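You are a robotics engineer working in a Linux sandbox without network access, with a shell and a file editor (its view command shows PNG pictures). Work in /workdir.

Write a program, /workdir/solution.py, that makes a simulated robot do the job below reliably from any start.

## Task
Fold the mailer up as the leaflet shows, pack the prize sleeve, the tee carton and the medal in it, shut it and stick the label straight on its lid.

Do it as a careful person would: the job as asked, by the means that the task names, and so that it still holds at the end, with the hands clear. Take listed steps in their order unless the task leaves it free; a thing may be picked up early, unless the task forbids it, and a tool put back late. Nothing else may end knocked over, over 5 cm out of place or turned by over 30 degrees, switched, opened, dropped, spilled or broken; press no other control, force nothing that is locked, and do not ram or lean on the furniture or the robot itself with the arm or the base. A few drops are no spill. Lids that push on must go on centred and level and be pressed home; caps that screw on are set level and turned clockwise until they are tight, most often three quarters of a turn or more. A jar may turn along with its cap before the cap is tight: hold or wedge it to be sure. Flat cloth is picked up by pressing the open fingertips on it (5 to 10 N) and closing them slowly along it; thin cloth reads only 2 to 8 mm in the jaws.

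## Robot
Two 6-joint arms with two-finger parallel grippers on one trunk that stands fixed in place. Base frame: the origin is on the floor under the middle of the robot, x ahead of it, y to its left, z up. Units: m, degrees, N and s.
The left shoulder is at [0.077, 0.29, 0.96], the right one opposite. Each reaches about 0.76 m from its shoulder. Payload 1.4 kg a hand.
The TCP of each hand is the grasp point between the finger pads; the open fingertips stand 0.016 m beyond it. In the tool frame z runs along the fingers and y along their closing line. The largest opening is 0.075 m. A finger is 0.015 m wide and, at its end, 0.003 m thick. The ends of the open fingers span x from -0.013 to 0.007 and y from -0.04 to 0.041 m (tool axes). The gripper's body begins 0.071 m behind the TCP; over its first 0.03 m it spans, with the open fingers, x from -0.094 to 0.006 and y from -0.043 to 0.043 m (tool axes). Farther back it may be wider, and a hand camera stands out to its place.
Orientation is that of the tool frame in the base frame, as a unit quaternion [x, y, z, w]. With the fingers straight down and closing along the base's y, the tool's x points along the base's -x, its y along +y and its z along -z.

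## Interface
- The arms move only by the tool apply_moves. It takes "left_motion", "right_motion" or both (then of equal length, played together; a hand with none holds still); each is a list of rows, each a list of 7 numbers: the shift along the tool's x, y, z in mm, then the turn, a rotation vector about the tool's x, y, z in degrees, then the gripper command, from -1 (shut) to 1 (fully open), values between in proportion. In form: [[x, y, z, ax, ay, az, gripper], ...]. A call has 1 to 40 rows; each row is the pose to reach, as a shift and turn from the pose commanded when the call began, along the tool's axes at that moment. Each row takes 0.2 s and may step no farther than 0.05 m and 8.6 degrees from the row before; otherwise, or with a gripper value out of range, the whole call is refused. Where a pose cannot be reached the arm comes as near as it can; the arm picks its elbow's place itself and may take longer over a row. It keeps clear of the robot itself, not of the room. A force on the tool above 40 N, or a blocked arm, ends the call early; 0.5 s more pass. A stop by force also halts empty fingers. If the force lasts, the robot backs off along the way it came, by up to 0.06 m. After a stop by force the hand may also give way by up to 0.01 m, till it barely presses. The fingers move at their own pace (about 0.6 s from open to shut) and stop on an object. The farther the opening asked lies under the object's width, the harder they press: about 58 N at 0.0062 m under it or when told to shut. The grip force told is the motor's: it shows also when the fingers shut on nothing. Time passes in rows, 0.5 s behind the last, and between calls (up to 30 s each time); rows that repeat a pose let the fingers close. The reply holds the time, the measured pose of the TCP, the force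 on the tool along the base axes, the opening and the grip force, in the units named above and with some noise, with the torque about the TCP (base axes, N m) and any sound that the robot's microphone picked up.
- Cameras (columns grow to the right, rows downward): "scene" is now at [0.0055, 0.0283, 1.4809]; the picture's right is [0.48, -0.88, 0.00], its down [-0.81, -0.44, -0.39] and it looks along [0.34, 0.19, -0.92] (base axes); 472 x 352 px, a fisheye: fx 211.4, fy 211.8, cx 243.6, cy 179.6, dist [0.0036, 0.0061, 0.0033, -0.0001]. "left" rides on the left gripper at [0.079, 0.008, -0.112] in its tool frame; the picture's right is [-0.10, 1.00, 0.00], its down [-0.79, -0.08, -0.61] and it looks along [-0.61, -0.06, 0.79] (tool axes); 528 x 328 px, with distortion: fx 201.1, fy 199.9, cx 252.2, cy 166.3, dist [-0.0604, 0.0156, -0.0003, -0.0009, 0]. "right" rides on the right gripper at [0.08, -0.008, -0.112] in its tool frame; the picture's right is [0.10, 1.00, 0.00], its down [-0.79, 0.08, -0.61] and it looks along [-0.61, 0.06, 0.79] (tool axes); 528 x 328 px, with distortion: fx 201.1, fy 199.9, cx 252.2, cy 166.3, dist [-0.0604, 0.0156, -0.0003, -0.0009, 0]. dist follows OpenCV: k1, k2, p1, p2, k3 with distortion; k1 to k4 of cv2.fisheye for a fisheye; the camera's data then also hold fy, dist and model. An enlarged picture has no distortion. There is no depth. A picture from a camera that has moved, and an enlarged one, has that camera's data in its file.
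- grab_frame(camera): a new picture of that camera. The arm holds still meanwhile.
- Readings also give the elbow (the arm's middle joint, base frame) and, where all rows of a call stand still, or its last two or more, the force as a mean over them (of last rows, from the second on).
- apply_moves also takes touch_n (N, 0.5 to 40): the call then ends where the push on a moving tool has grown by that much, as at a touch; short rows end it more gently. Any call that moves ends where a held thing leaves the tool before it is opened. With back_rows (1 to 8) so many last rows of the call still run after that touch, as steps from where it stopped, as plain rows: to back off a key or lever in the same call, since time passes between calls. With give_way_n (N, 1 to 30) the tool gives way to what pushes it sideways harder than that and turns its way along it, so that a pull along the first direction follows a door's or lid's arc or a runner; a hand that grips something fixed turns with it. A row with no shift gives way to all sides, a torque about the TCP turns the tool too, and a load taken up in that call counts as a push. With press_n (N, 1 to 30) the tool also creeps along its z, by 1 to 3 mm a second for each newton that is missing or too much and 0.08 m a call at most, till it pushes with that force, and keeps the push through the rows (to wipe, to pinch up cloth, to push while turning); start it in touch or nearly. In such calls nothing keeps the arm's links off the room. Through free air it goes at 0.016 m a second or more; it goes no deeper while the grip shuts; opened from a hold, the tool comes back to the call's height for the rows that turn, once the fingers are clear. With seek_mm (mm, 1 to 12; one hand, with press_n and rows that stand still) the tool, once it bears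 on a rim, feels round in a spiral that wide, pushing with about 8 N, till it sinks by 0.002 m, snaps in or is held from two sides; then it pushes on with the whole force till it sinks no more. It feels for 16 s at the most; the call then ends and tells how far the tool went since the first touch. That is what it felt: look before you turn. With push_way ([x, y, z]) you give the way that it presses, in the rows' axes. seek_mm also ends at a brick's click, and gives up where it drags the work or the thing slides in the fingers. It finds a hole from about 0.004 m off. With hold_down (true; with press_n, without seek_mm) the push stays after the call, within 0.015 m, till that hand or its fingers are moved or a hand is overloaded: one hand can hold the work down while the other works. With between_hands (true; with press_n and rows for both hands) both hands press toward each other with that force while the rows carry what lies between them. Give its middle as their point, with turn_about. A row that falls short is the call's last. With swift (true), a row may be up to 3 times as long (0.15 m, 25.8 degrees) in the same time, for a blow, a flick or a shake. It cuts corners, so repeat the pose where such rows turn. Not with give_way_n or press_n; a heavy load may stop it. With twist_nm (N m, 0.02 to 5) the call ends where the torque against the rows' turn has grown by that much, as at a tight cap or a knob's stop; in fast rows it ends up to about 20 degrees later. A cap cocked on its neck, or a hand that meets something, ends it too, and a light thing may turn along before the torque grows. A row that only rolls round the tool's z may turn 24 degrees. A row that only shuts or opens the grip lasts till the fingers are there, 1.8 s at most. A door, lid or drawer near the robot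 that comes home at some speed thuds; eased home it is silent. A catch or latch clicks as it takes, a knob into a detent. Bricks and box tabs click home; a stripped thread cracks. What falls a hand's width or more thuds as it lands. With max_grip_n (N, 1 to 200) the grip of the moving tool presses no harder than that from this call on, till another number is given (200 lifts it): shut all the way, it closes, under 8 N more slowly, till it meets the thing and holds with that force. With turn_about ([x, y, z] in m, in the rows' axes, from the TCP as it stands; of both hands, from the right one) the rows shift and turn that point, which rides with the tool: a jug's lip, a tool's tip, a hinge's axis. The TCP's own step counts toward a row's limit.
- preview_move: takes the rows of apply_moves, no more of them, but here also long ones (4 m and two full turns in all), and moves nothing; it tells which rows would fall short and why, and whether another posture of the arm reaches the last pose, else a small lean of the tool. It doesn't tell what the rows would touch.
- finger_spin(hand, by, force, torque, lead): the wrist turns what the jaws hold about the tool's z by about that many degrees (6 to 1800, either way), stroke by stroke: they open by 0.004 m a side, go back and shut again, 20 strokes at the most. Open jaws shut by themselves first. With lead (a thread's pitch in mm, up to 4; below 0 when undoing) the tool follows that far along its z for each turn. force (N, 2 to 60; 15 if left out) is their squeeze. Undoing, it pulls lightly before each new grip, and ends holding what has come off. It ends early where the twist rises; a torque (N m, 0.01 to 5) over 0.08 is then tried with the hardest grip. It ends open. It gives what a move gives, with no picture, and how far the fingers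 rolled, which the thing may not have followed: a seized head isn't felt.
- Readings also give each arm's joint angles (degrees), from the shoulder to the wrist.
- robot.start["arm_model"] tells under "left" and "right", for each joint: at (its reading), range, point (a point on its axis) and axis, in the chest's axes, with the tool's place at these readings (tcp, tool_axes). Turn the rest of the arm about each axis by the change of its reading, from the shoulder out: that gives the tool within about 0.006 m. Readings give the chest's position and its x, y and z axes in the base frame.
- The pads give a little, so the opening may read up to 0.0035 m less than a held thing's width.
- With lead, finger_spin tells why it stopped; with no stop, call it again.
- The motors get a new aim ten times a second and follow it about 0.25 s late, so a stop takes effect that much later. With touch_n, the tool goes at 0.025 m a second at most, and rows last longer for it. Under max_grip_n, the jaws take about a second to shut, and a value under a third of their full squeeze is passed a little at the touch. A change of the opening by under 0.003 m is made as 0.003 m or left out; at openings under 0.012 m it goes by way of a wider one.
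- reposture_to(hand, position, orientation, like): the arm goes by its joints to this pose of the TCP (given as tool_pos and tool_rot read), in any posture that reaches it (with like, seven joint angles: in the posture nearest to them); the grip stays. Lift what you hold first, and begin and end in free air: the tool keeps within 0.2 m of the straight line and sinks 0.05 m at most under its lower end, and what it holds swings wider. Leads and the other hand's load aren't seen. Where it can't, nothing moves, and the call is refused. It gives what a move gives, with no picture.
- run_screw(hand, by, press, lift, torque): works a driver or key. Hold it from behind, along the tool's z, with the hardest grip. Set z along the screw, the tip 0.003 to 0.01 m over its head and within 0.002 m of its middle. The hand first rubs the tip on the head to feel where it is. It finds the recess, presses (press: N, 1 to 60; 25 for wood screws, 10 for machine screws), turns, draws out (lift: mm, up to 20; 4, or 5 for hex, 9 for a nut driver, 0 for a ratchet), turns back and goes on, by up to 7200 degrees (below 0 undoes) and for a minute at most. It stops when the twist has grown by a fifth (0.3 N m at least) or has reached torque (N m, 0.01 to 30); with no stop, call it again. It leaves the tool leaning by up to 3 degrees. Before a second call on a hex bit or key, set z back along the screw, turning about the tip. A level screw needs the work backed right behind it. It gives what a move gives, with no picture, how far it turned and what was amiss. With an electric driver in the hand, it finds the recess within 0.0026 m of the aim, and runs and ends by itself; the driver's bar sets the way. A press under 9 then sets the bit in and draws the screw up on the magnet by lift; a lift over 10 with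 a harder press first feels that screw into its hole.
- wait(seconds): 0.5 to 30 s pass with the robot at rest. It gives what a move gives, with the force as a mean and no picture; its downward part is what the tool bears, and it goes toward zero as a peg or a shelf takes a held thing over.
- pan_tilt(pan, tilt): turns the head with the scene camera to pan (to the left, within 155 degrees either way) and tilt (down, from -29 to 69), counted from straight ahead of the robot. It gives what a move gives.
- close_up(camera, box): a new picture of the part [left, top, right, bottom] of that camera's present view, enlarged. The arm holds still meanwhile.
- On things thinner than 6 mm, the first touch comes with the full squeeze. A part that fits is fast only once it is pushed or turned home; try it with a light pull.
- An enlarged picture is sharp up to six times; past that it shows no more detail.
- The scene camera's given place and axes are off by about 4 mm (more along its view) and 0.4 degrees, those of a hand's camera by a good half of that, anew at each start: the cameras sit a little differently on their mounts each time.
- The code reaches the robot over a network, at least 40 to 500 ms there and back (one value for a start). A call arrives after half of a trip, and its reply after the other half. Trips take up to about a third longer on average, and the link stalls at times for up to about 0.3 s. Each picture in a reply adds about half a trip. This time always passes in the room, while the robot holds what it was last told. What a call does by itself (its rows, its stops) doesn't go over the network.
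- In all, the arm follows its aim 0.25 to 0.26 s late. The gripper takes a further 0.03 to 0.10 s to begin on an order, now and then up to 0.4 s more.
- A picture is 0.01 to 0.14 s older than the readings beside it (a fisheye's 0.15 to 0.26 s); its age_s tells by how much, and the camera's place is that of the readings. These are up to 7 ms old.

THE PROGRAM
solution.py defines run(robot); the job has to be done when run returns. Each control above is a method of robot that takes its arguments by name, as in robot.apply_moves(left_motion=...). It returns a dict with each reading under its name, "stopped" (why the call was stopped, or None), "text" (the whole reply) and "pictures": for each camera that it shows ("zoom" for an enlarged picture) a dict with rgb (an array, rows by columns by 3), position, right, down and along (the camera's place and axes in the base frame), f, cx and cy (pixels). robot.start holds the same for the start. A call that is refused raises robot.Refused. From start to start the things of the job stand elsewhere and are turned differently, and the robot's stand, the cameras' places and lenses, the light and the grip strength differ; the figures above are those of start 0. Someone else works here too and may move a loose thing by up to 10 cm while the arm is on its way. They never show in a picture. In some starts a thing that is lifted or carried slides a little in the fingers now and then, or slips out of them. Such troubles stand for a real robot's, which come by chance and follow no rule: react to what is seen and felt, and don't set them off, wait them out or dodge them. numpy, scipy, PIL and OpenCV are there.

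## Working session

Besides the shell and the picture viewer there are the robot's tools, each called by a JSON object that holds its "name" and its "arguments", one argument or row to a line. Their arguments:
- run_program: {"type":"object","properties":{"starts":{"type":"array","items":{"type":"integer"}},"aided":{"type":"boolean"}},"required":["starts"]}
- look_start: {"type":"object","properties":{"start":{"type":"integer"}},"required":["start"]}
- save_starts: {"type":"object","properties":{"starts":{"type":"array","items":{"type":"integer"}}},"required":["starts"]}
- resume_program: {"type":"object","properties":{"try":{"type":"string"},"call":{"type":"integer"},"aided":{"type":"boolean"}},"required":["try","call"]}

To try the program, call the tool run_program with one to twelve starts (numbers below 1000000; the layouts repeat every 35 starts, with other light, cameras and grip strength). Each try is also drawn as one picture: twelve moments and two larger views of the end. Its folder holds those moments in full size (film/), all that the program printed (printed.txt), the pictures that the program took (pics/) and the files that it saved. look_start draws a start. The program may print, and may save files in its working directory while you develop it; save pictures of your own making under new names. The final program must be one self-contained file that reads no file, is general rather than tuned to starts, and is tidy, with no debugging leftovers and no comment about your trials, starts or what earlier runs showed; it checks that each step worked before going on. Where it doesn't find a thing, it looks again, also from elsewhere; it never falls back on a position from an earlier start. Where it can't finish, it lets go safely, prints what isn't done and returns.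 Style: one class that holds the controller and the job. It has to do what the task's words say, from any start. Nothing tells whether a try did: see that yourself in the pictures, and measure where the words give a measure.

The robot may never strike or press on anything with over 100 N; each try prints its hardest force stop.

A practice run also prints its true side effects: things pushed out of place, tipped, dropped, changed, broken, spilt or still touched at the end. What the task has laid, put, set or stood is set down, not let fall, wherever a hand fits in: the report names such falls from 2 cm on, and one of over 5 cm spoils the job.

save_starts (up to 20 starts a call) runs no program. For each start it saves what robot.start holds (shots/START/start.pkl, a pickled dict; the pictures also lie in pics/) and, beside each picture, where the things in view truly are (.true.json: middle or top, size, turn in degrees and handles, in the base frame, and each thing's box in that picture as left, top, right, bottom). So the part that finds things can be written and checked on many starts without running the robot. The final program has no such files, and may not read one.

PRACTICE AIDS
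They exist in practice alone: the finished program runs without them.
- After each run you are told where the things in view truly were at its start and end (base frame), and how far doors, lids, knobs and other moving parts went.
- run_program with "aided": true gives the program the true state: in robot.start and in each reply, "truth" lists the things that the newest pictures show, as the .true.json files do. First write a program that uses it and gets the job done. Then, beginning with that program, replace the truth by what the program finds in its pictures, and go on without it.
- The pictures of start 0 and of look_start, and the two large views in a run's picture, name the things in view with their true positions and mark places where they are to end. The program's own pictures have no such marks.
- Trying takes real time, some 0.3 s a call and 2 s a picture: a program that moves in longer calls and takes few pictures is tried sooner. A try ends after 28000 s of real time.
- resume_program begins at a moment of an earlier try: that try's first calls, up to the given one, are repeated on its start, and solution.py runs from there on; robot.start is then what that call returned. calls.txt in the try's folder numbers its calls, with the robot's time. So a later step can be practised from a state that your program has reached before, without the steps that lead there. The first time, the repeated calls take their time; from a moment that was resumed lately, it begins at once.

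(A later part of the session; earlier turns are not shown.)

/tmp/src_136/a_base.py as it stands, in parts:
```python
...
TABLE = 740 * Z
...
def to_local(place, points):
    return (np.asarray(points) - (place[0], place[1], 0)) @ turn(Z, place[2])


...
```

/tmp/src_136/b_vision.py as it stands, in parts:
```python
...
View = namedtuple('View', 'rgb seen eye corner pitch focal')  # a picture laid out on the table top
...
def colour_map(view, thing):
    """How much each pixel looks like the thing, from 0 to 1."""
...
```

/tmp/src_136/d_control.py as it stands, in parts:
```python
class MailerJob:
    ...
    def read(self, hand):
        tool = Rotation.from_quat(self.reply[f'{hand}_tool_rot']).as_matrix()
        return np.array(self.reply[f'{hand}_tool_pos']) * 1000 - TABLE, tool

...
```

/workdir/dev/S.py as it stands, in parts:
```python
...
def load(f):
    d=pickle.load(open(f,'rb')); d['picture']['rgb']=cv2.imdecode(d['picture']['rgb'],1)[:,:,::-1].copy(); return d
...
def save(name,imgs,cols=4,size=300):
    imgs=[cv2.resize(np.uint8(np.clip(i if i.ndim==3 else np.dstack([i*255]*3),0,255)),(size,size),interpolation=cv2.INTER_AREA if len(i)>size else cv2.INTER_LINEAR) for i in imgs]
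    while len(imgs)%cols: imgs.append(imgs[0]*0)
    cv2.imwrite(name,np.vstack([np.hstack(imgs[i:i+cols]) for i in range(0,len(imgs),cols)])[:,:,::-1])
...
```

{"name": "run_program", "arguments": {
  "starts": [194,195,196,197,198,199,200,201,203,205,206,208],
  "aided": true
}}

```text
start 194: the program ran to its end; ended at 1202 s after 528 calls; force stops 0; side effects: none; picture: runs/136_start194/film.png
truly, at the start (base frame, m): mailer middle [0.334, 0.191, 0.741], turned -114.0 degrees; prize sleeve middle [0.481, 0.346, 0.761], turned 77.0 degrees; mailer inside top [0.337, 0.189, 0.743], turned -114.0 degrees; tee carton middle [0.587, 0.305, 0.749], turned 104.0 degrees; medal middle [0.32, -0.226, 0.749], turned -148.0 degrees; label middle [0.598, -0.077, 0.804], turned -112.0 degrees; mailer right inner wall middle [0.263, 0.031, 0.741], turned to -0.0 degrees (shut 90.0, open 0.0); mailer right wall top middle [0.275, 0.059, 0.741], turned to -0.0 degrees (shut 90.0, open 0.0); mailer right outer wall middle [0.288, 0.088, 0.741], turned to -0.0 degrees (shut 90.0, open 0.0); mailer right back ear middle [0.362, 0.067, 0.741], turned to 0.0 degrees (shut 90.0, open 0.0); mailer right front ear middle [0.223, 0.129, 0.741], turned to -0.0 degrees (shut 90.0, open 0.0); mailer right lid wing middle [0.436, 0.044, 0.741], turned to 0.0 degrees (shut 90.0, open 0.0); mailer front wall middle [0.263, 0.222, 0.741], turned to 0.0 degrees (shut 90.0, open 0.0); mailer left front ear middle [0.306, 0.314, 0.741], turned to -0.0 degrees (shut 90.0, open 0.0); mailer left outer wall middle [0.379, 0.293, 0.741], turned to -0.0 degrees (shut 90.0, open 0.0); mailer left wall top middle [0.392, 0.322, 0.741], turned to -0.0 degrees (shut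 90.0, open 0.0)
truly, at the end (base frame, m): mailer middle [0.398, 0.001, 0.741], turned -90.0 degrees; prize sleeve middle [0.4, 0.036, 0.764], turned 0.0 degrees; mailer inside top [0.402, 0.001, 0.743], turned -90.0 degrees; tee carton middle [0.405, -0.024, 0.752], turned -180.0 degrees; label middle [0.401, -0.015, 0.798], turned -90.0 degrees; mailer left wall top middle [0.398, 0.081, 0.798], turned to 94.8 degrees (shut 90.0, open 0.0); mailer right wall top middle [0.398, -0.079, 0.798], turned to 94.7 degrees (shut 90.0, open 0.0); mailer left front ear middle [0.37, 0.081, 0.769], turned to 89.4 degrees (shut 90.0, open 0.0)
truly, parts that move: mailer right inner wall turns from 90 (shut) to 0 (open) degrees: -0 at the start, -0.1 to 110.4 on the way, 84.5 at the end; mailer right wall top turns from 90 (shut) to 0 (open) degrees: -0 at the start, -0 to 98.7 on the way, 94.7 at the end; mailer right outer wall turns from 90 (shut) to 0 (open) degrees: -0 at the start, -1 to 90.4 on the way, 89.5 at the end; mailer right back ear turns from 90 (shut) to 0 (open) degrees: 0 at the start, -1.3 to 137.1 on the way, 89.4 at the end; mailer right front ear turns from 90 (shut) to 0 (open) degrees: -0 at the start, -24.1 to 145.1 on the way, 89.4 at the end; mailer right lid wing turns from 90 (shut) to 0 (open) degrees: 0 at the start, 0 to 144.5 on the way, 88.9 at the end; mailer front wall turns from 90 (shut) to 0 (open) degrees: 0 at the start, 0 to 146.8 on the way, 89.1 at the end; mailer left front ear turns from 90 (shut) to 0 (open) degrees: -0 at the start, -24.1 to 144.5 on the way, 89.4 at the end
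retry 81 folding the front wall : the tee carton was moved
The mailer is folded, packed, shut and labelled.

start 195: the program ran to its end; ended at 1266 s after 538 calls; force stops 0; side effects: none; picture: runs/136_start195/film.png
truly, at the start (base frame, m): mailer middle [0.311, -0.004, 0.741], turned -60.0 degrees; prize sleeve middle [0.481, 0.324, 0.761], turned 125.0 degrees; mailer inside top [0.314, -0.002, 0.743], turned -60.0 degrees; tee carton middle [0.581, 0.18, 0.749], turned -106.0 degrees; medal middle [0.25, -0.21, 0.749], turned 25.0 degrees; label middle [0.379, -0.257, 0.804], turned -89.0 degrees; mailer right front ear middle [0.296, -0.129, 0.741], turned to -0.0 degrees (shut 90.0, open 0.0); mailer right outer wall middle [0.367, -0.1, 0.741], turned to -0.0 degrees (shut 90.0, open 0.0); mailer right wall top middle [0.384, -0.128, 0.741], turned to -0.0 degrees (shut 90.0, open 0.0); mailer right inner wall middle [0.399, -0.154, 0.741], turned to -0.0 degrees (shut 90.0, open 0.0); mailer front wall middle [0.244, -0.043, 0.741], turned to 0.0 degrees (shut 90.0, open 0.0); label block middle [0.407, -0.257, 0.772], turned -89.0 degrees; mailer right back ear middle [0.427, -0.052, 0.741], turned to 0.0 degrees (shut 90.0, open 0.0); mailer left back ear middle [0.325, 0.122, 0.741], turned to 0.0 degrees (shut 90.0, open 0.0); mailer left outer wall middle [0.254, 0.093, 0.741], turned to -0.0 degrees (shut 90.0, open 0.0); mailer left wall top middle [0.238, 0.12, 0.741], turned to -0.0 degrees (shut 90.0, open 0.0)
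truly, at the end (base frame, m): mailer middle [0.413, 0.049, 0.741], turned -81.0 degrees; prize sleeve middle [0.41, 0.082, 0.764], turned -170.0 degrees; tee carton middle [0.419, 0.023, 0.752], turned 9.0 degrees; label middle [0.421, 0.034, 0.798], turned -79.0 degrees; label block middle [0.406, -0.257, 0.772], turned -89.0 degrees; mailer left wall top middle [0.4, 0.128, 0.798], turned to 94.7 degrees (shut 90.0, open 0.0); mailer left front ear middle [0.372, 0.123, 0.769], turned to 89.4 degrees (shut 90.0, open 0.0); mailer left outer wall middle [0.399, 0.131, 0.77], turned to 89.5 degrees (shut 90.0, open 0.0); mailer left inner wall middle [0.4, 0.124, 0.77], turned to 84.5 degrees (shut 90.0, open 0.0); mailer left lid wing middle [0.402, 0.121, 0.776], turned to 88.9 degrees (shut 90.0, open 0.0)
truly, parts that move: mailer right front ear turns from 90 (shut) to 0 (open) degrees: -0 at the start, -26.2 to 144.2 on the way, 89.4 at the end; mailer right outer wall turns from 90 (shut) to 0 (open) degrees: -0 at the start, -2 to 90.4 on the way, 89.5 at the end; mailer right wall top turns from 90 (shut) to 0 (open) degrees: -0 at the start, -0.2 to 102.2 on the way, 94 at the end; mailer right inner wall turns from 90 (shut) to 0 (open) degrees: -0 at the start, -0 to 110.4 on the way, 85.3 at the end; mailer front wall turns from 90 (shut) to 0 (open) degrees: 0 at the start, 0 to 147.5 on the way, 89.1 at the end; mailer right back ear turns from 90 (shut) to 0 (open) degrees: 0 at the start, -1.3 to 137.3 on the way, 89.4 at the end; mailer left back ear turns from 90 (shut) to 0 (open) degrees: 0 at the start, -1.3 to 137.2 on the way, 89.4 at the end; mailer left outer wall turns from 90 (shut) to 0 (open) degrees: -0 at the start, -2 to 90.4 on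 the way, 89.5 at the end
The mailer is folded, packed, shut and labelled.

start 196: the program ran to its end; ended at 1228 s after 543 calls; force stops 0; side effects: none; picture: runs/136_start196/film.png
truly, at the start (base frame, m): mailer middle [0.458, -0.062, 0.741], turned -129.0 degrees; prize sleeve middle [0.539, 0.241, 0.761], turned -96.0 degrees; mailer inside top [0.461, -0.065, 0.743], turned -129.0 degrees; tee carton middle [0.639, 0.233, 0.749], turned 119.0 degrees; medal middle [0.442, -0.421, 0.749], turned 148.0 degrees; label middle [0.638, -0.351, 0.804], turned -92.0 degrees; mailer right inner wall middle [0.348, -0.198, 0.741], turned to -0.0 degrees (shut 90.0, open 0.0); mailer right wall top middle [0.368, -0.174, 0.741], turned to -0.0 degrees (shut 90.0, open 0.0); mailer right outer wall middle [0.388, -0.149, 0.741], turned to -0.0 degrees (shut 90.0, open 0.0); mailer right front ear middle [0.335, -0.093, 0.741], turned to -0.0 degrees (shut 90.0, open 0.0); mailer right back ear middle [0.454, -0.189, 0.741], turned to 0.0 degrees (shut 90.0, open 0.0); mailer right lid wing middle [0.519, -0.23, 0.741], turned to 0.0 degrees (shut 90.0, open 0.0); mailer front wall middle [0.398, -0.014, 0.741], turned to 0.0 degrees (shut 90.0, open 0.0); mailer back wall middle [0.518, -0.111, 0.741], turned to -0.0 degrees (shut 90.0, open 0.0); mailer lid middle [0.577, -0.158, 0.741], turned to -0.0 degrees (shut 90.0, open 0.0); mailer tuck flap middle [0.634, -0.203, 0.741], turned to -0.0 degrees (shut 90.0, open 0.0)
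truly, at the end (base frame, m): mailer middle [0.438, -0.007, 0.741], turned -82.0 degrees; prize sleeve middle [0.435, 0.026, 0.764], turned 8.0 degrees; tee carton middle [0.45, -0.032, 0.752], turned -172.0 degrees; label middle [0.45, -0.018, 0.799], turned -82.0 degrees
truly, parts that move: mailer right inner wall turns from 90 (shut) to 0 (open) degrees: -0 at the start, -2 to 109.9 on the way, 84.5 at the end; mailer right wall top turns from 90 (shut) to 0 (open) degrees: -0 at the start, -0.1 to 106.4 on the way, 94.7 at the end; mailer right outer wall turns from 90 (shut) to 0 (open) degrees: -0 at the start, -0.2 to 90.4 on the way, 89.5 at the end; mailer right front ear turns from 90 (shut) to 0 (open) degrees: -0 at the start, -25.2 to 144.9 on the way, 89.4 at the end; mailer right back ear turns from 90 (shut) to 0 (open) degrees: 0 at the start, -1.3 to 137.6 on the way, 89.4 at the end; mailer right lid wing turns from 90 (shut) to 0 (open) degrees: 0 at the start, -0.1 to 143.6 on the way, 88.9 at the end; mailer front wall turns from 90 (shut) to 0 (open) degrees: 0 at the start, 0 to 147.1 on the way, 89.1 at the end; mailer back wall turns from 90 (shut) to 0 (open) degrees: -0 at the start, -0.1 to 137.1 on the way, 91.3 at the end
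retry 69 folding the front wall : the left hand holds 0.0 mm instead of 42 mm
The mailer is folded, packed, shut and labelled.

start 197: the program ran to its end; ended at 1170 s after 530 calls; force stops 0; side effects: none; picture: runs/136_start197/film.png
truly, at the start (base frame, m): mailer middle [0.381, 0.127, 0.741], turned -83.0 degrees; prize sleeve middle [0.515, 0.434, 0.761], turned 109.0 degrees; mailer inside top [0.385, 0.128, 0.743], turned -83.0 degrees; tee carton middle [0.417, 0.442, 0.749], turned -29.0 degrees; medal middle [0.487, -0.104, 0.749], turned 171.0 degrees; label middle [0.601, -0.04, 0.804], turned -97.0 degrees; mailer left inner wall middle [0.36, 0.301, 0.741], turned to -0.0 degrees (shut 90.0, open 0.0); mailer left wall top middle [0.363, 0.27, 0.741], turned to -0.0 degrees (shut 90.0, open 0.0); mailer left front ear middle [0.293, 0.218, 0.741], turned to -0.0 degrees (shut 90.0, open 0.0); mailer left outer wall middle [0.367, 0.238, 0.741], turned to -0.0 degrees (shut 90.0, open 0.0); mailer left back ear middle [0.444, 0.237, 0.741], turned to 0.0 degrees (shut 90.0, open 0.0); mailer front wall middle [0.305, 0.118, 0.741], turned to 0.0 degrees (shut 90.0, open 0.0); mailer back wall middle [0.458, 0.137, 0.741], turned to -0.0 degrees (shut 90.0, open 0.0); mailer left lid wing middle [0.522, 0.238, 0.741], turned to 0.0 degrees (shut 90.0, open 0.0); mailer lid middle [0.534, 0.146, 0.741], turned to -0.0 degrees (shut 90.0, open 0.0); mailer right front ear middle [0.318, 0.017, 0.741], turned to -0.0 degrees (shut 90.0, open 0.0)
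truly, at the end (base frame, m): mailer middle [0.405, 0.003, 0.741], turned -92.0 degrees; prize sleeve middle [0.409, 0.037, 0.764], turned -2.0 degrees; tee carton middle [0.408, -0.022, 0.752], turned -2.0 degrees; label middle [0.41, -0.016, 0.798], turned -91.0 degrees; mailer right wall top middle [0.403, -0.078, 0.798], turned to 94.7 degrees (shut 90.0, open 0.0); mailer right front ear middle [0.375, -0.077, 0.769], turned to 89.4 degrees (shut 90.0, open 0.0)
truly, parts that move: mailer left inner wall turns from 90 (shut) to 0 (open) degrees: -0 at the start, -0 to 108 on the way, 84.5 at the end; mailer left wall top turns from 90 (shut) to 0 (open) degrees: -0 at the start, -0 to 98.1 on the way, 94.7 at the end; mailer left front ear turns from 90 (shut) to 0 (open) degrees: -0 at the start, -24.5 to 144.7 on the way, 89.4 at the end; mailer left outer wall turns from 90 (shut) to 0 (open) degrees: -0 at the start, -2.4 to 90.4 on the way, 89.5 at the end; mailer left back ear turns from 90 (shut) to 0 (open) degrees: 0 at the start, -0.7 to 137.7 on the way, 89.4 at the end; mailer front wall turns from 90 (shut) to 0 (open) degrees: 0 at the start, 0 to 146.9 on the way, 89.1 at the end; mailer back wall turns from 90 (shut) to 0 (open) degrees: -0 at the start, -0 to 136.6 on the way, 91.3 at the end; mailer left lid wing turns from 90 (shut) to 0 (open) degrees: 0 at the start, -12.5 to 144.5 on the way, 88.9 at the end
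retry 395 packing the tee carton : the tee carton slid in the jaws
The mailer is folded, packed, shut and labelled.

start 198: the program ran to its end; ended at 1284 s after 563 calls; force stops 0; side effects: none; picture: runs/136_start198/film.png
truly, at the start (base frame, m): mailer middle [0.421, 0.089, 0.741], turned -104.0 degrees; prize sleeve middle [0.643, 0.24, 0.761], turned 55.0 degrees; mailer inside top [0.425, 0.088, 0.743], turned -104.0 degrees; tee carton middle [0.432, 0.389, 0.749], turned -22.0 degrees; medal middle [0.4, -0.228, 0.749], turned -63.0 degrees; label middle [0.653, -0.235, 0.804], turned -118.0 degrees; mailer right inner wall middle [0.378, -0.081, 0.741], turned to -0.0 degrees (shut 90.0, open 0.0); mailer right wall top middle [0.386, -0.051, 0.741], turned to -0.0 degrees (shut 90.0, open 0.0); mailer right front ear middle [0.323, 0.009, 0.741], turned to -0.0 degrees (shut 90.0, open 0.0); mailer right outer wall middle [0.394, -0.02, 0.741], turned to -0.0 degrees (shut 90.0, open 0.0); mailer right back ear middle [0.47, -0.028, 0.741], turned to 0.0 degrees (shut 90.0, open 0.0); mailer front wall middle [0.346, 0.107, 0.741], turned to 0.0 degrees (shut 90.0, open 0.0); mailer left front ear middle [0.372, 0.205, 0.741], turned to -0.0 degrees (shut 90.0, open 0.0); mailer right lid wing middle [0.547, -0.038, 0.741], turned to 0.0 degrees (shut 90.0, open 0.0); mailer back wall middle [0.496, 0.07, 0.741], turned to -0.0 degrees (shut 90.0, open 0.0); mailer left outer wall middle [0.448, 0.197, 0.741], turned to -0.0 degrees (shut 90.0, open 0.0)
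truly, at the end (base frame, m): mailer middle [0.431, -0.004, 0.741], turned -86.0 degrees; prize sleeve middle [0.431, 0.033, 0.764], turned 4.0 degrees; tee carton middle [0.442, -0.025, 0.752], turned 4.0 degrees; label middle [0.439, -0.019, 0.798], turned -85.0 degrees
truly, parts that move: mailer right inner wall turns from 90 (shut) to 0 (open) degrees: -0 at the start, -0 to 110.1 on the way, 85.5 at the end; mailer right wall top turns from 90 (shut) to 0 (open) degrees: -0 at the start, -0.2 to 98.5 on the way, 93.8 at the end; mailer right front ear turns from 90 (shut) to 0 (open) degrees: -0 at the start, -24.2 to 144.8 on the way, 89.4 at the end; mailer right outer wall turns from 90 (shut) to 0 (open) degrees: -0 at the start, -2.2 to 90.4 on the way, 89.5 at the end; mailer right back ear turns from 90 (shut) to 0 (open) degrees: 0 at the start, -1.3 to 137.4 on the way, 89.4 at the end; mailer front wall turns from 90 (shut) to 0 (open) degrees: 0 at the start, 0 to 146.8 on the way, 89.1 at the end; mailer left front ear turns from 90 (shut) to 0 (open) degrees: -0 at the start, -24.2 to 145.2 on the way, 89.4 at the end; mailer right lid wing turns from 90 (shut) to 0 (open) degrees: 0 at the start, -0.9 to 144.8 on the way, 88.9 at the end
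retry 388 packing the sleeve : the sleeve slid in the jaws
retry 439 packing the medal : the right hand holds 0.1 mm instead of 49 mm
The mailer is folded, packed, shut and labelled.

start 199: the program ran to its end; ended at 1358 s after 603 calls; force stops 0; side effects: none; picture: runs/136_start199/film.png
truly, at the start (base frame, m): mailer middle [0.376, 0.159, 0.741], turned -79.0 degrees; prize sleeve middle [0.642, 0.316, 0.761], turned 171.0 degrees; mailer inside top [0.38, 0.16, 0.743], turned -79.0 degrees; tee carton middle [0.494, 0.42, 0.749], turned -131.0 degrees; medal middle [0.391, -0.204, 0.749], turned 170.0 degrees; label middle [0.519, -0.158, 0.804], turned -105.0 degrees; mailer left front ear middle [0.282, 0.243, 0.741], turned to -0.0 degrees (shut 90.0, open 0.0); mailer left outer wall middle [0.354, 0.269, 0.741], turned to -0.0 degrees (shut 90.0, open 0.0); mailer front wall middle [0.301, 0.144, 0.741], turned to 0.0 degrees (shut 90.0, open 0.0); mailer left wall top middle [0.348, 0.3, 0.741], turned to -0.0 degrees (shut 90.0, open 0.0); mailer left back ear middle [0.431, 0.273, 0.741], turned to 0.0 degrees (shut 90.0, open 0.0); mailer left inner wall middle [0.342, 0.33, 0.741], turned to -0.0 degrees (shut 90.0, open 0.0); mailer back wall middle [0.452, 0.174, 0.741], turned to -0.0 degrees (shut 90.0, open 0.0); mailer right front ear middle [0.322, 0.045, 0.741], turned to -0.0 degrees (shut 90.0, open 0.0); mailer right outer wall middle [0.398, 0.049, 0.741], turned to -0.0 degrees (shut 90.0, open 0.0); mailer left lid wing middle [0.509, 0.28, 0.741], turned to 0.0 degrees (shut 90.0, open 0.0)
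truly, at the end (base frame, m): mailer middle [0.403, 0.043, 0.741], turned -81.0 degrees; prize sleeve middle [0.398, 0.079, 0.764], turned -172.0 degrees; tee carton middle [0.411, 0.018, 0.752], turned -172.0 degrees; label middle [0.411, 0.029, 0.798], turned -80.0 degrees; mailer left wall top middle [0.39, 0.123, 0.798], turned to 94.7 degrees (shut 90.0, open 0.0); mailer left front ear middle [0.362, 0.118, 0.769], turned to 89.4 degrees (shut 90.0, open 0.0); mailer left outer wall middle [0.389, 0.126, 0.77], turned to 89.5 degrees (shut 90.0, open 0.0); mailer left inner wall middle [0.391, 0.119, 0.77], turned to 84.5 degrees (shut 90.0, open 0.0); mailer left lid wing middle [0.392, 0.115, 0.776], turned to 88.9 degrees (shut 90.0, open 0.0)
truly, parts that move: mailer left front ear turns from 90 (shut) to 0 (open) degrees: -0 at the start, -23.5 to 144.3 on the way, 89.4 at the end; mailer left outer wall turns from 90 (shut) to 0 (open) degrees: -0 at the start, -3.7 to 90.4 on the way, 89.5 at the end; mailer front wall turns from 90 (shut) to 0 (open) degrees: 0 at the start, 0 to 146.6 on the way, 89.1 at the end; mailer left wall top turns from 90 (shut) to 0 (open) degrees: -0 at the start, -0.2 to 101 on the way, 94.7 at the end; mailer left back ear turns from 90 (shut) to 0 (open) degrees: 0 at the start, -1 to 137.3 on the way, 89.4 at the end; mailer left inner wall turns from 90 (shut) to 0 (open) degrees: -0 at the start, -0.1 to 110 on the way, 84.5 at the end; mailer back wall turns from 90 (shut) to 0 (open) degrees: -0 at the start, -0 to 137 on the way, 91.3 at the end; mailer right front ear turns from 90 (shut) to 0 (open) degrees: -0 at the start, -23.5 to 144.5 on the way, 89.4 at the end
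retry 444 packing the medal : the medal slid in the jaws
retry 462 packing the medal : the medal slid in the jaws
retry 480 packing the medal : the medal slid in the jaws
The mailer is folded, packed, shut and labelled.

start 200: the program ran to its end; ended at 1269 s after 544 calls; force stops 0; side effects: none; picture: runs/136_start200/film.png
truly, at the start (base frame, m): mailer middle [0.323, 0.035, 0.741], turned -108.0 degrees; prize sleeve middle [0.514, 0.254, 0.761], turned 112.0 degrees; mailer inside top [0.327, 0.034, 0.743], turned -108.0 degrees; tee carton middle [0.365, 0.297, 0.749], turned -141.0 degrees; medal middle [0.298, -0.239, 0.749], turned -46.0 degrees; label middle [0.469, -0.234, 0.804], turned -119.0 degrees; mailer left front ear middle [0.282, 0.155, 0.741], turned to -0.0 degrees (shut 90.0, open 0.0); mailer left outer wall middle [0.358, 0.141, 0.741], turned to -0.0 degrees (shut 90.0, open 0.0); mailer left wall top middle [0.368, 0.171, 0.741], turned to -0.0 degrees (shut 90.0, open 0.0); mailer front wall middle [0.249, 0.059, 0.741], turned to 0.0 degrees (shut 90.0, open 0.0); mailer left inner wall middle [0.377, 0.201, 0.741], turned to -0.0 degrees (shut 90.0, open 0.0); mailer left back ear middle [0.427, 0.107, 0.741], turned to 0.0 degrees (shut 90.0, open 0.0); mailer back wall middle [0.397, 0.01, 0.741], turned to -0.0 degrees (shut 90.0, open 0.0); mailer right wall top middle [0.278, -0.102, 0.741], turned to -0.0 degrees (shut 90.0, open 0.0); mailer right inner wall middle [0.268, -0.131, 0.741], turned to -0.0 degrees (shut 90.0, open 0.0); mailer right outer wall middle [0.288, -0.072, 0.741], turned to -0.0 degrees (shut 90.0, open 0.0)
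truly, at the end (base frame, m): mailer middle [0.406, 0.036, 0.741], turned -83.0 degrees; prize sleeve middle [0.404, 0.07, 0.764], turned -173.0 degrees; tee carton middle [0.415, 0.01, 0.752], turned -173.0 degrees; label middle [0.413, 0.02, 0.798], turned -84.0 degrees; label block middle [0.493, -0.248, 0.772], turned -119.0 degrees; mailer left wall top middle [0.396, 0.116, 0.798], turned to 94.7 degrees (shut 90.0, open 0.0); mailer left front ear middle [0.368, 0.112, 0.769], turned to 89.4 degrees (shut 90.0, open 0.0); mailer left outer wall middle [0.395, 0.119, 0.77], turned to 89.5 degrees (shut 90.0, open 0.0); mailer left inner wall middle [0.396, 0.112, 0.77], turned to 84.5 degrees (shut 90.0, open 0.0); mailer left lid wing middle [0.398, 0.108, 0.776], turned to 88.9 degrees (shut 90.0, open 0.0)
truly, parts that move: mailer left front ear turns from 90 (shut) to 0 (open) degrees: -0 at the start, -22.1 to 144.5 on the way, 89.4 at the end; mailer left outer wall turns from 90 (shut) to 0 (open) degrees: -0 at the start, -1.7 to 90.4 on the way, 89.5 at the end; mailer left wall top turns from 90 (shut) to 0 (open) degrees: -0 at the start, -0.3 to 98.8 on the way, 94.7 at the end; mailer front wall turns from 90 (shut) to 0 (open) degrees: 0 at the start, 0 to 146.1 on the way, 89.1 at the end; mailer left inner wall turns from 90 (shut) to 0 (open) degrees: -0 at the start, -0.1 to 108 on the way, 84.5 at the end; mailer left back ear turns from 90 (shut) to 0 (open) degrees: 0 at the start, -1.6 to 138.4 on the way, 89.4 at the end; mailer back wall turns from 90 (shut) to 0 (open) degrees: -0 at the start, -0.1 to 137.2 on the way, 91.3 at the end; mailer right wall top turns from 90 (shut) to 0 (open) degrees: -0 at the start, -0.2 to 98.2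 on the way, 94.7 at the end
The mailer is folded, packed, shut and labelled.

start 201: the program ran to its end; ended at 1338 s after 555 calls; force stops 1, the hardest at 40 N; side effects: none; picture: runs/136_start201/film.png
truly, at the start (base frame, m): mailer middle [0.493, 0.099, 0.741], turned 55.0 degrees; prize sleeve middle [0.476, 0.328, 0.761], turned -128.0 degrees; mailer inside top [0.489, 0.101, 0.743], turned 55.0 degrees; tee carton middle [0.322, 0.353, 0.749], turned -156.0 degrees; medal middle [0.46, -0.233, 0.749], turned 72.0 degrees; label middle [0.595, -0.072, 0.804], turned -79.0 degrees; mailer lid middle [0.368, 0.188, 0.741], turned to -0.0 degrees (shut 90.0, open 0.0); mailer tuck flap middle [0.309, 0.23, 0.741], turned to -0.0 degrees (shut 90.0, open 0.0); mailer left lid wing middle [0.314, 0.113, 0.741], turned to 0.0 degrees (shut 90.0, open 0.0); mailer right lid wing middle [0.421, 0.264, 0.741], turned to 0.0 degrees (shut 90.0, open 0.0); mailer back wall middle [0.429, 0.144, 0.741], turned to -0.0 degrees (shut 90.0, open 0.0); mailer left back ear middle [0.372, 0.061, 0.741], turned to 0.0 degrees (shut 90.0, open 0.0); mailer right back ear middle [0.489, 0.226, 0.741], turned to 0.0 degrees (shut 90.0, open 0.0); mailer left inner wall middle [0.391, -0.043, 0.741], turned to -0.0 degrees (shut 90.0, open 0.0); mailer left wall top middle [0.409, -0.018, 0.741], turned to -0.0 degrees (shut 90.0, open 0.0); mailer left outer wall middle [0.428, 0.008, 0.741], turned to -0.0 degrees (shut 90.0, open 0.0)
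truly, at the end (base frame, m): mailer middle [0.382, 0.004, 0.741], turned -91.0 degrees; prize sleeve middle [0.384, 0.039, 0.764], turned 179.0 degrees; mailer inside top [0.386, 0.004, 0.743], turned -91.0 degrees; tee carton middle [0.389, -0.021, 0.752], turned 179.0 degrees; label middle [0.387, -0.014, 0.798], turned -91.0 degrees; mailer left wall top middle [0.382, 0.084, 0.798], turned to 94.7 degrees (shut 90.0, open 0.0); mailer right wall top middle [0.381, -0.076, 0.798], turned to 94.7 degrees (shut 90.0, open 0.0); mailer left front ear middle [0.354, 0.084, 0.769], turned to 89.4 degrees (shut 90.0, open 0.0); mailer right front ear middle [0.353, -0.076, 0.769], turned to 89.4 degrees (shut 90.0, open 0.0); mailer left outer wall middle [0.382, 0.087, 0.77], turned to 89.5 degrees (shut 90.0, open 0.0)
truly, parts that move: mailer lid turns from 90 (shut) to 0 (open) degrees: -0 at the start, -9.2 to 91.5 on the way, 91.4 at the end; mailer tuck flap turns from 90 (shut) to 0 (open) degrees: -0 at the start, -12.4 to 149.2 on the way, 88.1 at the end; mailer left lid wing turns from 90 (shut) to 0 (open) degrees: 0 at the start, -10.1 to 144.5 on the way, 88.9 at the end; mailer right lid wing turns from 90 (shut) to 0 (open) degrees: 0 at the start, -0.3 to 144.9 on the way, 88.9 at the end; mailer back wall turns from 90 (shut) to 0 (open) degrees: -0 at the start, -0 to 137.4 on the way, 91.3 at the end; mailer left back ear turns from 90 (shut) to 0 (open) degrees: 0 at the start, -1.8 to 137.8 on the way, 89.4 at the end; mailer right back ear turns from 90 (shut) to 0 (open) degrees: 0 at the start, -1.4 to 137.6 on the way, 89.4 at the end; mailer left inner wall turns from 90 (shut) to 0 (open) degrees: -0 at the start, -0 to 109.7 on the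 way, 84.5 at the end
The mailer is folded, packed, shut and labelled.

start 203: the program ran to its end; ended at 1282 s after 564 calls; force stops 0; side effects: none; picture: runs/136_start203/film.png
truly, at the start (base frame, m): mailer middle [0.448, 0.033, 0.741], turned -75.0 degrees; prize sleeve middle [0.767, 0.338, 0.761], turned 171.0 degrees; mailer inside top [0.452, 0.034, 0.743], turned -75.0 degrees; tee carton middle [0.507, 0.377, 0.749], turned -82.0 degrees; medal middle [0.521, -0.267, 0.749], turned 23.0 degrees; label middle [0.566, -0.138, 0.804], turned -104.0 degrees; mailer left inner wall middle [0.404, 0.202, 0.741], turned to -0.0 degrees (shut 90.0, open 0.0); mailer left wall top middle [0.412, 0.172, 0.741], turned to -0.0 degrees (shut 90.0, open 0.0); mailer left front ear middle [0.349, 0.111, 0.741], turned to -0.0 degrees (shut 90.0, open 0.0); mailer left outer wall middle [0.42, 0.141, 0.741], turned to -0.0 degrees (shut 90.0, open 0.0); mailer left back ear middle [0.496, 0.15, 0.741], turned to 0.0 degrees (shut 90.0, open 0.0); mailer front wall middle [0.374, 0.013, 0.741], turned to 0.0 degrees (shut 90.0, open 0.0); mailer back wall middle [0.523, 0.053, 0.741], turned to -0.0 degrees (shut 90.0, open 0.0); mailer left lid wing middle [0.573, 0.162, 0.741], turned to 0.0 degrees (shut 90.0, open 0.0); mailer right front ear middle [0.401, -0.084, 0.741], turned to -0.0 degrees (shut 90.0, open 0.0); mailer lid middle [0.597, 0.072, 0.741], turned to -0.0 degrees (shut 90.0, open 0.0)
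truly, at the end (base frame, m): mailer middle [0.417, -0.03, 0.741], turned -94.0 degrees; prize sleeve middle [0.422, 0.006, 0.764], turned 176.0 degrees; tee carton middle [0.417, -0.054, 0.752], turned -4.0 degrees; label middle [0.421, -0.047, 0.798], turned -93.0 degrees; mailer right wall top middle [0.412, -0.11, 0.798], turned to 94.7 degrees (shut 90.0, open 0.0); mailer right front ear middle [0.384, -0.108, 0.769], turned to 89.4 degrees (shut 90.0, open 0.0); mailer right outer wall middle [0.412, -0.113, 0.77], turned to 89.5 degrees (shut 90.0, open 0.0); mailer right inner wall middle [0.412, -0.106, 0.77], turned to 84.5 degrees (shut 90.0, open 0.0)
truly, parts that move: mailer left inner wall turns from 90 (shut) to 0 (open) degrees: -0 at the start, -0 to 108.1 on the way, 84.5 at the end; mailer left wall top turns from 90 (shut) to 0 (open) degrees: -0 at the start, -0.3 to 98.2 on the way, 94.8 at the end; mailer left front ear turns from 90 (shut) to 0 (open) degrees: -0 at the start, -25.3 to 145.1 on the way, 89.4 at the end; mailer left outer wall turns from 90 (shut) to 0 (open) degrees: -0 at the start, -1.7 to 90.4 on the way, 89.5 at the end; mailer left back ear turns from 90 (shut) to 0 (open) degrees: 0 at the start, -1.3 to 137.2 on the way, 89.4 at the end; mailer front wall turns from 90 (shut) to 0 (open) degrees: 0 at the start, 0 to 147.2 on the way, 89.1 at the end; mailer back wall turns from 90 (shut) to 0 (open) degrees: -0 at the start, -0 to 137.2 on the way, 91.3 at the end; mailer left lid wing turns from 90 (shut) to 0 (open) degrees: 0 at the start, -10.6 to 144.1 on the way, 88.9 at the end
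retry 82 folding the front wall : the sleeve was moved
The mailer is folded, packed, shut and labelled.

start 205: the program ran to its end; ended at 1266 s after 556 calls; force stops 0; side effects: none; picture: runs/136_start205/film.png
truly, at the start (base frame, m): mailer middle [0.269, 0.039, 0.741], turned -91.0 degrees; prize sleeve middle [0.471, 0.275, 0.761], turned 7.0 degrees; mailer inside top [0.273, 0.039, 0.743], turned -91.0 degrees; tee carton middle [0.309, 0.345, 0.749], turned 149.0 degrees; medal middle [0.26, -0.24, 0.749], turned -134.0 degrees; label middle [0.516, -0.263, 0.804], turned -101.0 degrees; mailer left outer wall middle [0.27, 0.151, 0.741], turned to -0.0 degrees (shut 90.0, open 0.0); mailer left back ear middle [0.346, 0.139, 0.741], turned to 0.0 degrees (shut 90.0, open 0.0); mailer left wall top middle [0.27, 0.183, 0.741], turned to -0.0 degrees (shut 90.0, open 0.0); mailer left inner wall middle [0.271, 0.214, 0.741], turned to -0.0 degrees (shut 90.0, open 0.0); mailer back wall middle [0.346, 0.038, 0.741], turned to -0.0 degrees (shut 90.0, open 0.0); mailer left front ear middle [0.194, 0.141, 0.741], turned to -0.0 degrees (shut 90.0, open 0.0); mailer left lid wing middle [0.423, 0.13, 0.741], turned to 0.0 degrees (shut 90.0, open 0.0); mailer right inner wall middle [0.267, -0.136, 0.741], turned to -0.0 degrees (shut 90.0, open 0.0); mailer front wall middle [0.192, 0.04, 0.741], turned to -0.0 degrees (shut 90.0, open 0.0); mailer right wall top middle [0.267, -0.105, 0.741], turned to -0.0 degrees (shut 90.0, open 0.0)
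truly, at the end (base frame, m): mailer middle [0.403, 0.037, 0.741], turned -81.0 degrees; prize sleeve middle [0.4, 0.073, 0.764], turned 8.0 degrees; medal middle [0.406, 0.015, 0.77], turned 8.0 degrees; label middle [0.414, 0.02, 0.798], turned -81.0 degrees; mailer left wall top middle [0.391, 0.116, 0.798], turned to 94.7 degrees (shut 90.0, open 0.0); mailer left front ear middle [0.363, 0.112, 0.769], turned to 89.4 degrees (shut 90.0, open 0.0); mailer left outer wall middle [0.39, 0.119, 0.77], turned to 89.5 degrees (shut 90.0, open 0.0); label block middle [0.543, -0.268, 0.772], turned -101.0 degrees; mailer left inner wall middle [0.391, 0.112, 0.77], turned to 84.5 degrees (shut 90.0, open 0.0); mailer left lid wing middle [0.393, 0.109, 0.776], turned to 88.9 degrees (shut 90.0, open 0.0)
truly, parts that move: mailer left outer wall turns from 90 (shut) to 0 (open) degrees: -0 at the start, -2.6 to 90.4 on the way, 89.5 at the end; mailer left back ear turns from 90 (shut) to 0 (open) degrees: 0 at the start, -2 to 137.4 on the way, 89.4 at the end; mailer left wall top turns from 90 (shut) to 0 (open) degrees: -0 at the start, -0.2 to 98.6 on the way, 94.7 at the end; mailer left inner wall turns from 90 (shut) to 0 (open) degrees: -0 at the start, -0.1 to 108.9 on the way, 84.5 at the end; mailer back wall turns from 90 (shut) to 0 (open) degrees: -0 at the start, -0 to 137.5 on the way, 91.3 at the end; mailer left front ear turns from 90 (shut) to 0 (open) degrees: -0 at the start, -24.7 to 145.2 on the way, 89.4 at the end; mailer left lid wing turns from 90 (shut) to 0 (open) degrees: 0 at the start, -13.2 to 144.3 on the way, 88.9 at the end; mailer right inner wall turns from 90 (shut) to 0 (open) degrees: -0 at the start, -0 to 108.9 on the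 way, 84.5 at the end
The mailer is folded, packed, shut and labelled.

start 206: the program ran to its end; ended at 1186 s after 517 calls; force stops 0; side effects: none; picture: runs/136_start206/film.png
truly, at the start (base frame, m): mailer middle [0.349, -0.109, 0.741], turned -91.0 degrees; prize sleeve middle [0.277, 0.179, 0.761], turned -85.0 degrees; mailer inside top [0.353, -0.109, 0.743], turned -91.0 degrees; tee carton middle [0.428, 0.141, 0.749], turned -21.0 degrees; medal middle [0.337, -0.367, 0.749], turned 175.0 degrees; label middle [0.46, -0.349, 0.804], turned -119.0 degrees; mailer right wall top middle [0.347, -0.252, 0.741], turned to -0.0 degrees (shut 90.0, open 0.0); mailer right inner wall middle [0.347, -0.283, 0.741], turned to -0.0 degrees (shut 90.0, open 0.0); mailer right outer wall middle [0.348, -0.221, 0.741], turned to -0.0 degrees (shut 90.0, open 0.0); mailer right back ear middle [0.424, -0.211, 0.741], turned to 0.0 degrees (shut 90.0, open 0.0); mailer right front ear middle [0.272, -0.209, 0.741], turned to -0.0 degrees (shut 90.0, open 0.0); mailer left front ear middle [0.274, -0.006, 0.741], turned to -0.0 degrees (shut 90.0, open 0.0); label block middle [0.485, -0.363, 0.772], turned -119.0 degrees; mailer left wall top middle [0.351, 0.035, 0.741], turned to -0.0 degrees (shut 90.0, open 0.0); mailer left inner wall middle [0.351, 0.066, 0.741], turned to -0.0 degrees (shut 90.0, open 0.0); mailer left outer wall middle [0.35, 0.003, 0.741], turned to -0.0 degrees (shut 90.0, open 0.0)
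truly, at the end (base frame, m): mailer middle [0.403, 0.021, 0.741], turned -86.0 degrees; prize sleeve middle [0.403, 0.057, 0.764], turned 3.0 degrees; tee carton middle [0.408, -0.003, 0.752], turned 3.0 degrees; label middle [0.411, 0.004, 0.798], turned -87.0 degrees; label block middle [0.485, -0.363, 0.772], turned -119.0 degrees; mailer left wall top middle [0.397, 0.101, 0.798], turned to 94.7 degrees (shut 90.0, open 0.0); mailer left front ear middle [0.369, 0.099, 0.769], turned to 89.4 degrees (shut 90.0, open 0.0); mailer left outer wall middle [0.397, 0.104, 0.77], turned to 89.5 degrees (shut 90.0, open 0.0); mailer left inner wall middle [0.398, 0.097, 0.77], turned to 84.5 degrees (shut 90.0, open 0.0); mailer left lid wing middle [0.399, 0.093, 0.776], turned to 88.9 degrees (shut 90.0, open 0.0)
truly, parts that move: mailer right wall top turns from 90 (shut) to 0 (open) degrees: -0 at the start, -0.2 to 102.8 on the way, 94.7 at the end; mailer right inner wall turns from 90 (shut) to 0 (open) degrees: -0 at the start, -0.2 to 108.9 on the way, 84.5 at the end; mailer right outer wall turns from 90 (shut) to 0 (open) degrees: -0 at the start, -1.6 to 90.4 on the way, 89.5 at the end; mailer right back ear turns from 90 (shut) to 0 (open) degrees: 0 at the start, -1.3 to 137.5 on the way, 89.4 at the end; mailer right front ear turns from 90 (shut) to 0 (open) degrees: -0 at the start, -26.9 to 144.9 on the way, 89.4 at the end; mailer left front ear turns from 90 (shut) to 0 (open) degrees: -0 at the start, -26.9 to 145 on the way, 89.4 at the end; mailer left wall top turns from 90 (shut) to 0 (open) degrees: -0 at the start, -0 to 103.8 on the way, 94.7 at the end; mailer left inner wall turns from 90 (shut) to 0 (open) degrees: -0 at the start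, -0 to 105.8 on the way, 84.5 at the end
The mailer is folded, packed, shut and labelled.

start 208: the program ran to its end; ended at 1369 s after 563 calls; force stops 0; side effects: none; picture: runs/136_start208/film.png
truly, at the start (base frame, m): mailer middle [0.386, 0.065, 0.741], turned -110.0 degrees; prize sleeve middle [0.59, 0.218, 0.761], turned -58.0 degrees; mailer inside top [0.39, 0.063, 0.743], turned -110.0 degrees; tee carton middle [0.336, 0.38, 0.749], turned -19.0 degrees; medal middle [0.33, -0.277, 0.749], turned -27.0 degrees; label middle [0.413, -0.256, 0.804], turned -67.0 degrees; mailer right inner wall middle [0.326, -0.1, 0.741], turned to -0.0 degrees (shut 90.0, open 0.0); mailer right wall top middle [0.337, -0.071, 0.741], turned to -0.0 degrees (shut 90.0, open 0.0); mailer right outer wall middle [0.348, -0.041, 0.741], turned to -0.0 degrees (shut 90.0, open 0.0); mailer right front ear middle [0.28, -0.004, 0.741], turned to -0.0 degrees (shut 90.0, open 0.0); mailer left front ear middle [0.349, 0.186, 0.741], turned to -0.0 degrees (shut 90.0, open 0.0); mailer right back ear middle [0.423, -0.056, 0.741], turned to 0.0 degrees (shut 90.0, open 0.0); mailer left outer wall middle [0.424, 0.17, 0.741], turned to -0.0 degrees (shut 90.0, open 0.0); mailer left wall top middle [0.435, 0.2, 0.741], turned to -0.0 degrees (shut 90.0, open 0.0); label block middle [0.438, -0.245, 0.772], turned -67.0 degrees; mailer left inner wall middle [0.446, 0.229, 0.741], turned to -0.0 degrees (shut 90.0, open 0.0)
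truly, at the end (base frame, m): mailer middle [0.403, 0.033, 0.741], turned -82.0 degrees; prize sleeve middle [0.4, 0.068, 0.764], turned 7.0 degrees; tee carton middle [0.411, 0.009, 0.752], turned 8.0 degrees; label middle [0.413, 0.014, 0.798], turned -81.0 degrees; label block middle [0.438, -0.245, 0.772], turned -67.0 degrees; mailer left wall top middle [0.392, 0.112, 0.798], turned to 94.7 degrees (shut 90.0, open 0.0); mailer left front ear middle [0.364, 0.108, 0.769], turned to 89.4 degrees (shut 90.0, open 0.0); mailer left outer wall middle [0.392, 0.116, 0.77], turned to 89.5 degrees (shut 90.0, open 0.0); mailer left inner wall middle [0.393, 0.109, 0.77], turned to 84.5 degrees (shut 90.0, open 0.0); mailer left lid wing middle [0.394, 0.105, 0.776], turned to 88.9 degrees (shut 90.0, open 0.0)
truly, parts that move: mailer right inner wall turns from 90 (shut) to 0 (open) degrees: -0 at the start, -0 to 108.1 on the way, 85.3 at the end; mailer right wall top turns from 90 (shut) to 0 (open) degrees: -0 at the start, -0.5 to 98.2 on the way, 93.9 at the end; mailer right outer wall turns from 90 (shut) to 0 (open) degrees: -0 at the start, -0.1 to 90.4 on the way, 89.5 at the end; mailer right front ear turns from 90 (shut) to 0 (open) degrees: -0 at the start, -25 to 145 on the way, 89.4 at the end; mailer left front ear turns from 90 (shut) to 0 (open) degrees: -0 at the start, -25 to 145.1 on the way, 89.4 at the end; mailer right back ear turns from 90 (shut) to 0 (open) degrees: 0 at the start, -1.4 to 137.3 on the way, 89.4 at the end; mailer left outer wall turns from 90 (shut) to 0 (open) degrees: -0 at the start, -2.4 to 90.5 on the way, 89.5 at the end; mailer left wall top turns from 90 (shut) to 0 (open) degrees: -0 at the start, -0.7 to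 98.2 on the way, 94.7 at the end
The mailer is folded, packed, shut and labelled.
```

```bash
cd /workdir; grep "sight medal" runs/136_start199/log.txt | cut -c1-80; python3 - <<'E'
import pickle,glob
for f in sorted(glob.glob('runs/136_start199/p_04[3-9]*.pkl')):
    d=pickle.load(open(f,'rb')); s=d['truth'].get('medal')
    if 'sight' in d['stack']: print(f[-8:-4],s and (s['centre'],s['tilt']), d['reply']['right_tool_pos'])
for r in ('196','197'):
  for f in sorted(glob.glob(f'runs/136_start{r}/p_*.pkl'))[-2:-1]:
    d=pickle.load(open(f,'rb')); print(r,f[-8:-4],d['truth'].get('label'),d['truth'].get('mailer lid',{}).get('now'))
E
grep "side truth" runs/136_start*/log.txt | cut -c15-80; ls runs/136_start196/film | tail -4
```

```text
[67 116s] sight medal 150.02635046191907 
[437 978s] sight medal 146.85476493136875 
[440 982s] sight medal 129.9277078719883 -16.927057059380445
[455 1005s] sight medal 153.71460259754767 
[458 1010s] sight medal 135.36434081118864 -18.350261786359027
[473 1033s] sight medal 153.54308816550332 
[476 1038s] sight medal 133.4792119453659 -20.063876220137416
[491 1061s] sight medal 135.00734609963047 
[494 1063s] sight medal 130.7385157439337 -4.268830355696764
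0437 ([0.513, -0.305, 0.749], 0) [0.5059, -0.3073, 0.7536]
0440 ([0.385, -0.134, 0.786], 0) [0.379, -0.1367, 0.7922]
0455 ([0.381, -0.135, 0.749], 0) [0.3815, -0.1464, 0.7548]
0458 ([0.386, -0.136, 0.783], 1) [0.3778, -0.1381, 0.7893]
0473 ([0.382, -0.135, 0.749], 0) [0.3819, -0.1457, 0.7545]
0476 ([0.387, -0.135, 0.784], 1) [0.3787, -0.1374, 0.7898]
0491 ([0.385, -0.135, 0.749], 0) [0.3776, -0.139, 0.7552]
0494 ([0.386, -0.134, 0.784], 0) [0.3786, -0.1379, 0.7901]
196 0536 {'name': 'label', 'centre': [0.45, -0.014, 0.799], 'size': [0.056, 0.072, 0.0], 'yaw': -82.0, 'tilt': 3, 'foot_top_z': [0.798, 0.8]} None
197 0523 {'name': 'label', 'centre': [0.41, -0.013, 0.798], 'size': [0.056, 0.072, 0.0], 'yaw': -91.0, 'tilt': 3, 'foot_top_z': [0.796, 0.8]} None
194/log.txt:[496 1122s] side truth [91.3, 91.4, 88.1]
195/log.txt:[506 1180s] side truth [91.3, 91.4, 88.1]
196/log.txt:[511 1146s] side truth [91.3, 91.4, 88.2]
197/log.txt:[498 1092s] side truth [91.3, 91.4, 88.1]
198/log.txt:[531 1200s] side truth [91.3, 91.4, 88.2]
199/log.txt:[571 1273s] side truth [91.3, 91.4, 88.2]
200/log.txt:[512 1186s] side truth [91.3, 91.5, 88.1]
201/log.txt:[526 1253s] side truth [91.3, 91.4, 88.1]
203/log.txt:[532 1201s] side truth [91.3, 91.4, 88.1]
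205/log.txt:[524 1185s] side truth [91.3, 91.4, 88.1]
206/log.txt:[485 1100s] side truth [91.3, 91.4, 88.2]
208/log.txt:[531 1277s] side truth [91.3, 91.4, 88.1]
08_826s.png
09_932s.png
10_1170s.png
11_1228s.png
```

View /workdir/runs/136_start196/film.png

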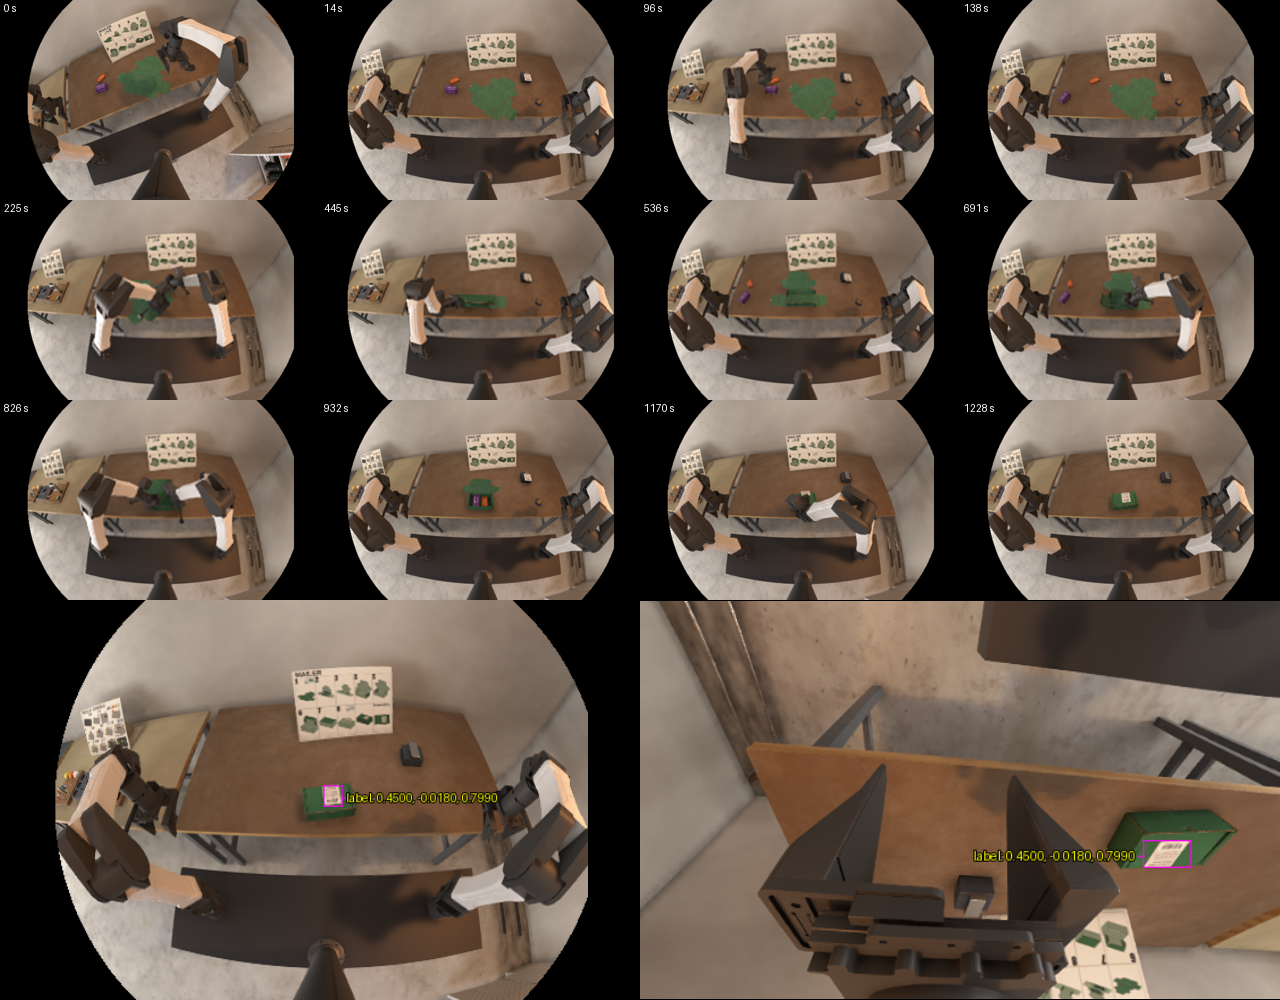

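```bash
cd /workdir; cat > /tmp/t6.py <<'E'
exec(open('dev/S.py').read())
R=[]
for d in sorted(glob.glob('runs/13[056]_*')):
    fs=sorted(glob.glob(d+'/p_*.pkl')); lid=None
    for f in fs[-16:]:
        t=pickle.load(open(f,'rb'))['truth']
        if 'mailer' not in t: continue
        b=t['mailer']; loc=lambda n: to_local(np.r_[np.array(b['centre'][:2])*1000,b['yaw']],np.array(t[n]['centre'])*1000-TABLE)
        if t.get('mailer lid',{}).get('now',0)>90: lid=loc('mailer lid')
    if 'label' in t and lid is not None: R.append([*loc('label')[:2],*lid[:2],t['label']['yaw']-b['yaw']])
R=np.array(R); print(len(R),R.mean(0),R.std(0),R.min(0),R.max(0))
imgs=[]
for p in (455,458):
    d=load(f'runs/136_start199/p_{p:04d}.pkl'); rgb=d['picture']['rgb']
    c=colour_map(View(np.float32(rgb),*[1]*5),'medal'); imgs+=[rgb[:220,150:355],c[:220,150:355]]
save('/tmp/a.png',imgs,size=250)
E
python3 /tmp/t6.py; grep -h "sight" runs/1[0-3]*/log.txt | awk '$NF+0<60 && $(NF-1)+0>60 {printf "%s:%.0f ", substr($4,1,1), $NF}' | tr ' ' '\n' | sort | uniq -c | awk '{printf "%s×%s ", $2, $1}'
```

```text
30 [17.9  5.9  0.   0.3  0.3] [2.1 2.3 0.  0.5 0.7] [12.6 -0.9 -0.1  0.  -1. ] [22.  10.4  0.2  1.   2. ]
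m:-0×4 m:-1×8 m:-17×1 m:-18×1 m:-2×5 m:-20×1 m:-4×1 m:-5×2 m:-6×1 m:0×9 m:1×8 m:16×1 m:2×4 m:3×2 m:4×2 m:5×1 s:-0×3 s:-1×9 s:-2×16 s:-3×8 s:-4×2 s:-5×4 s:-8×2 s:0×5 s:1×2 t:-0×1 t:-1×10 t:-15×1 t:-2×8 t:-29×1 t:-3×10 t:-4×6 t:-6×1 t:-7×1 t:0×7 t:1×2 t:6×2 
```

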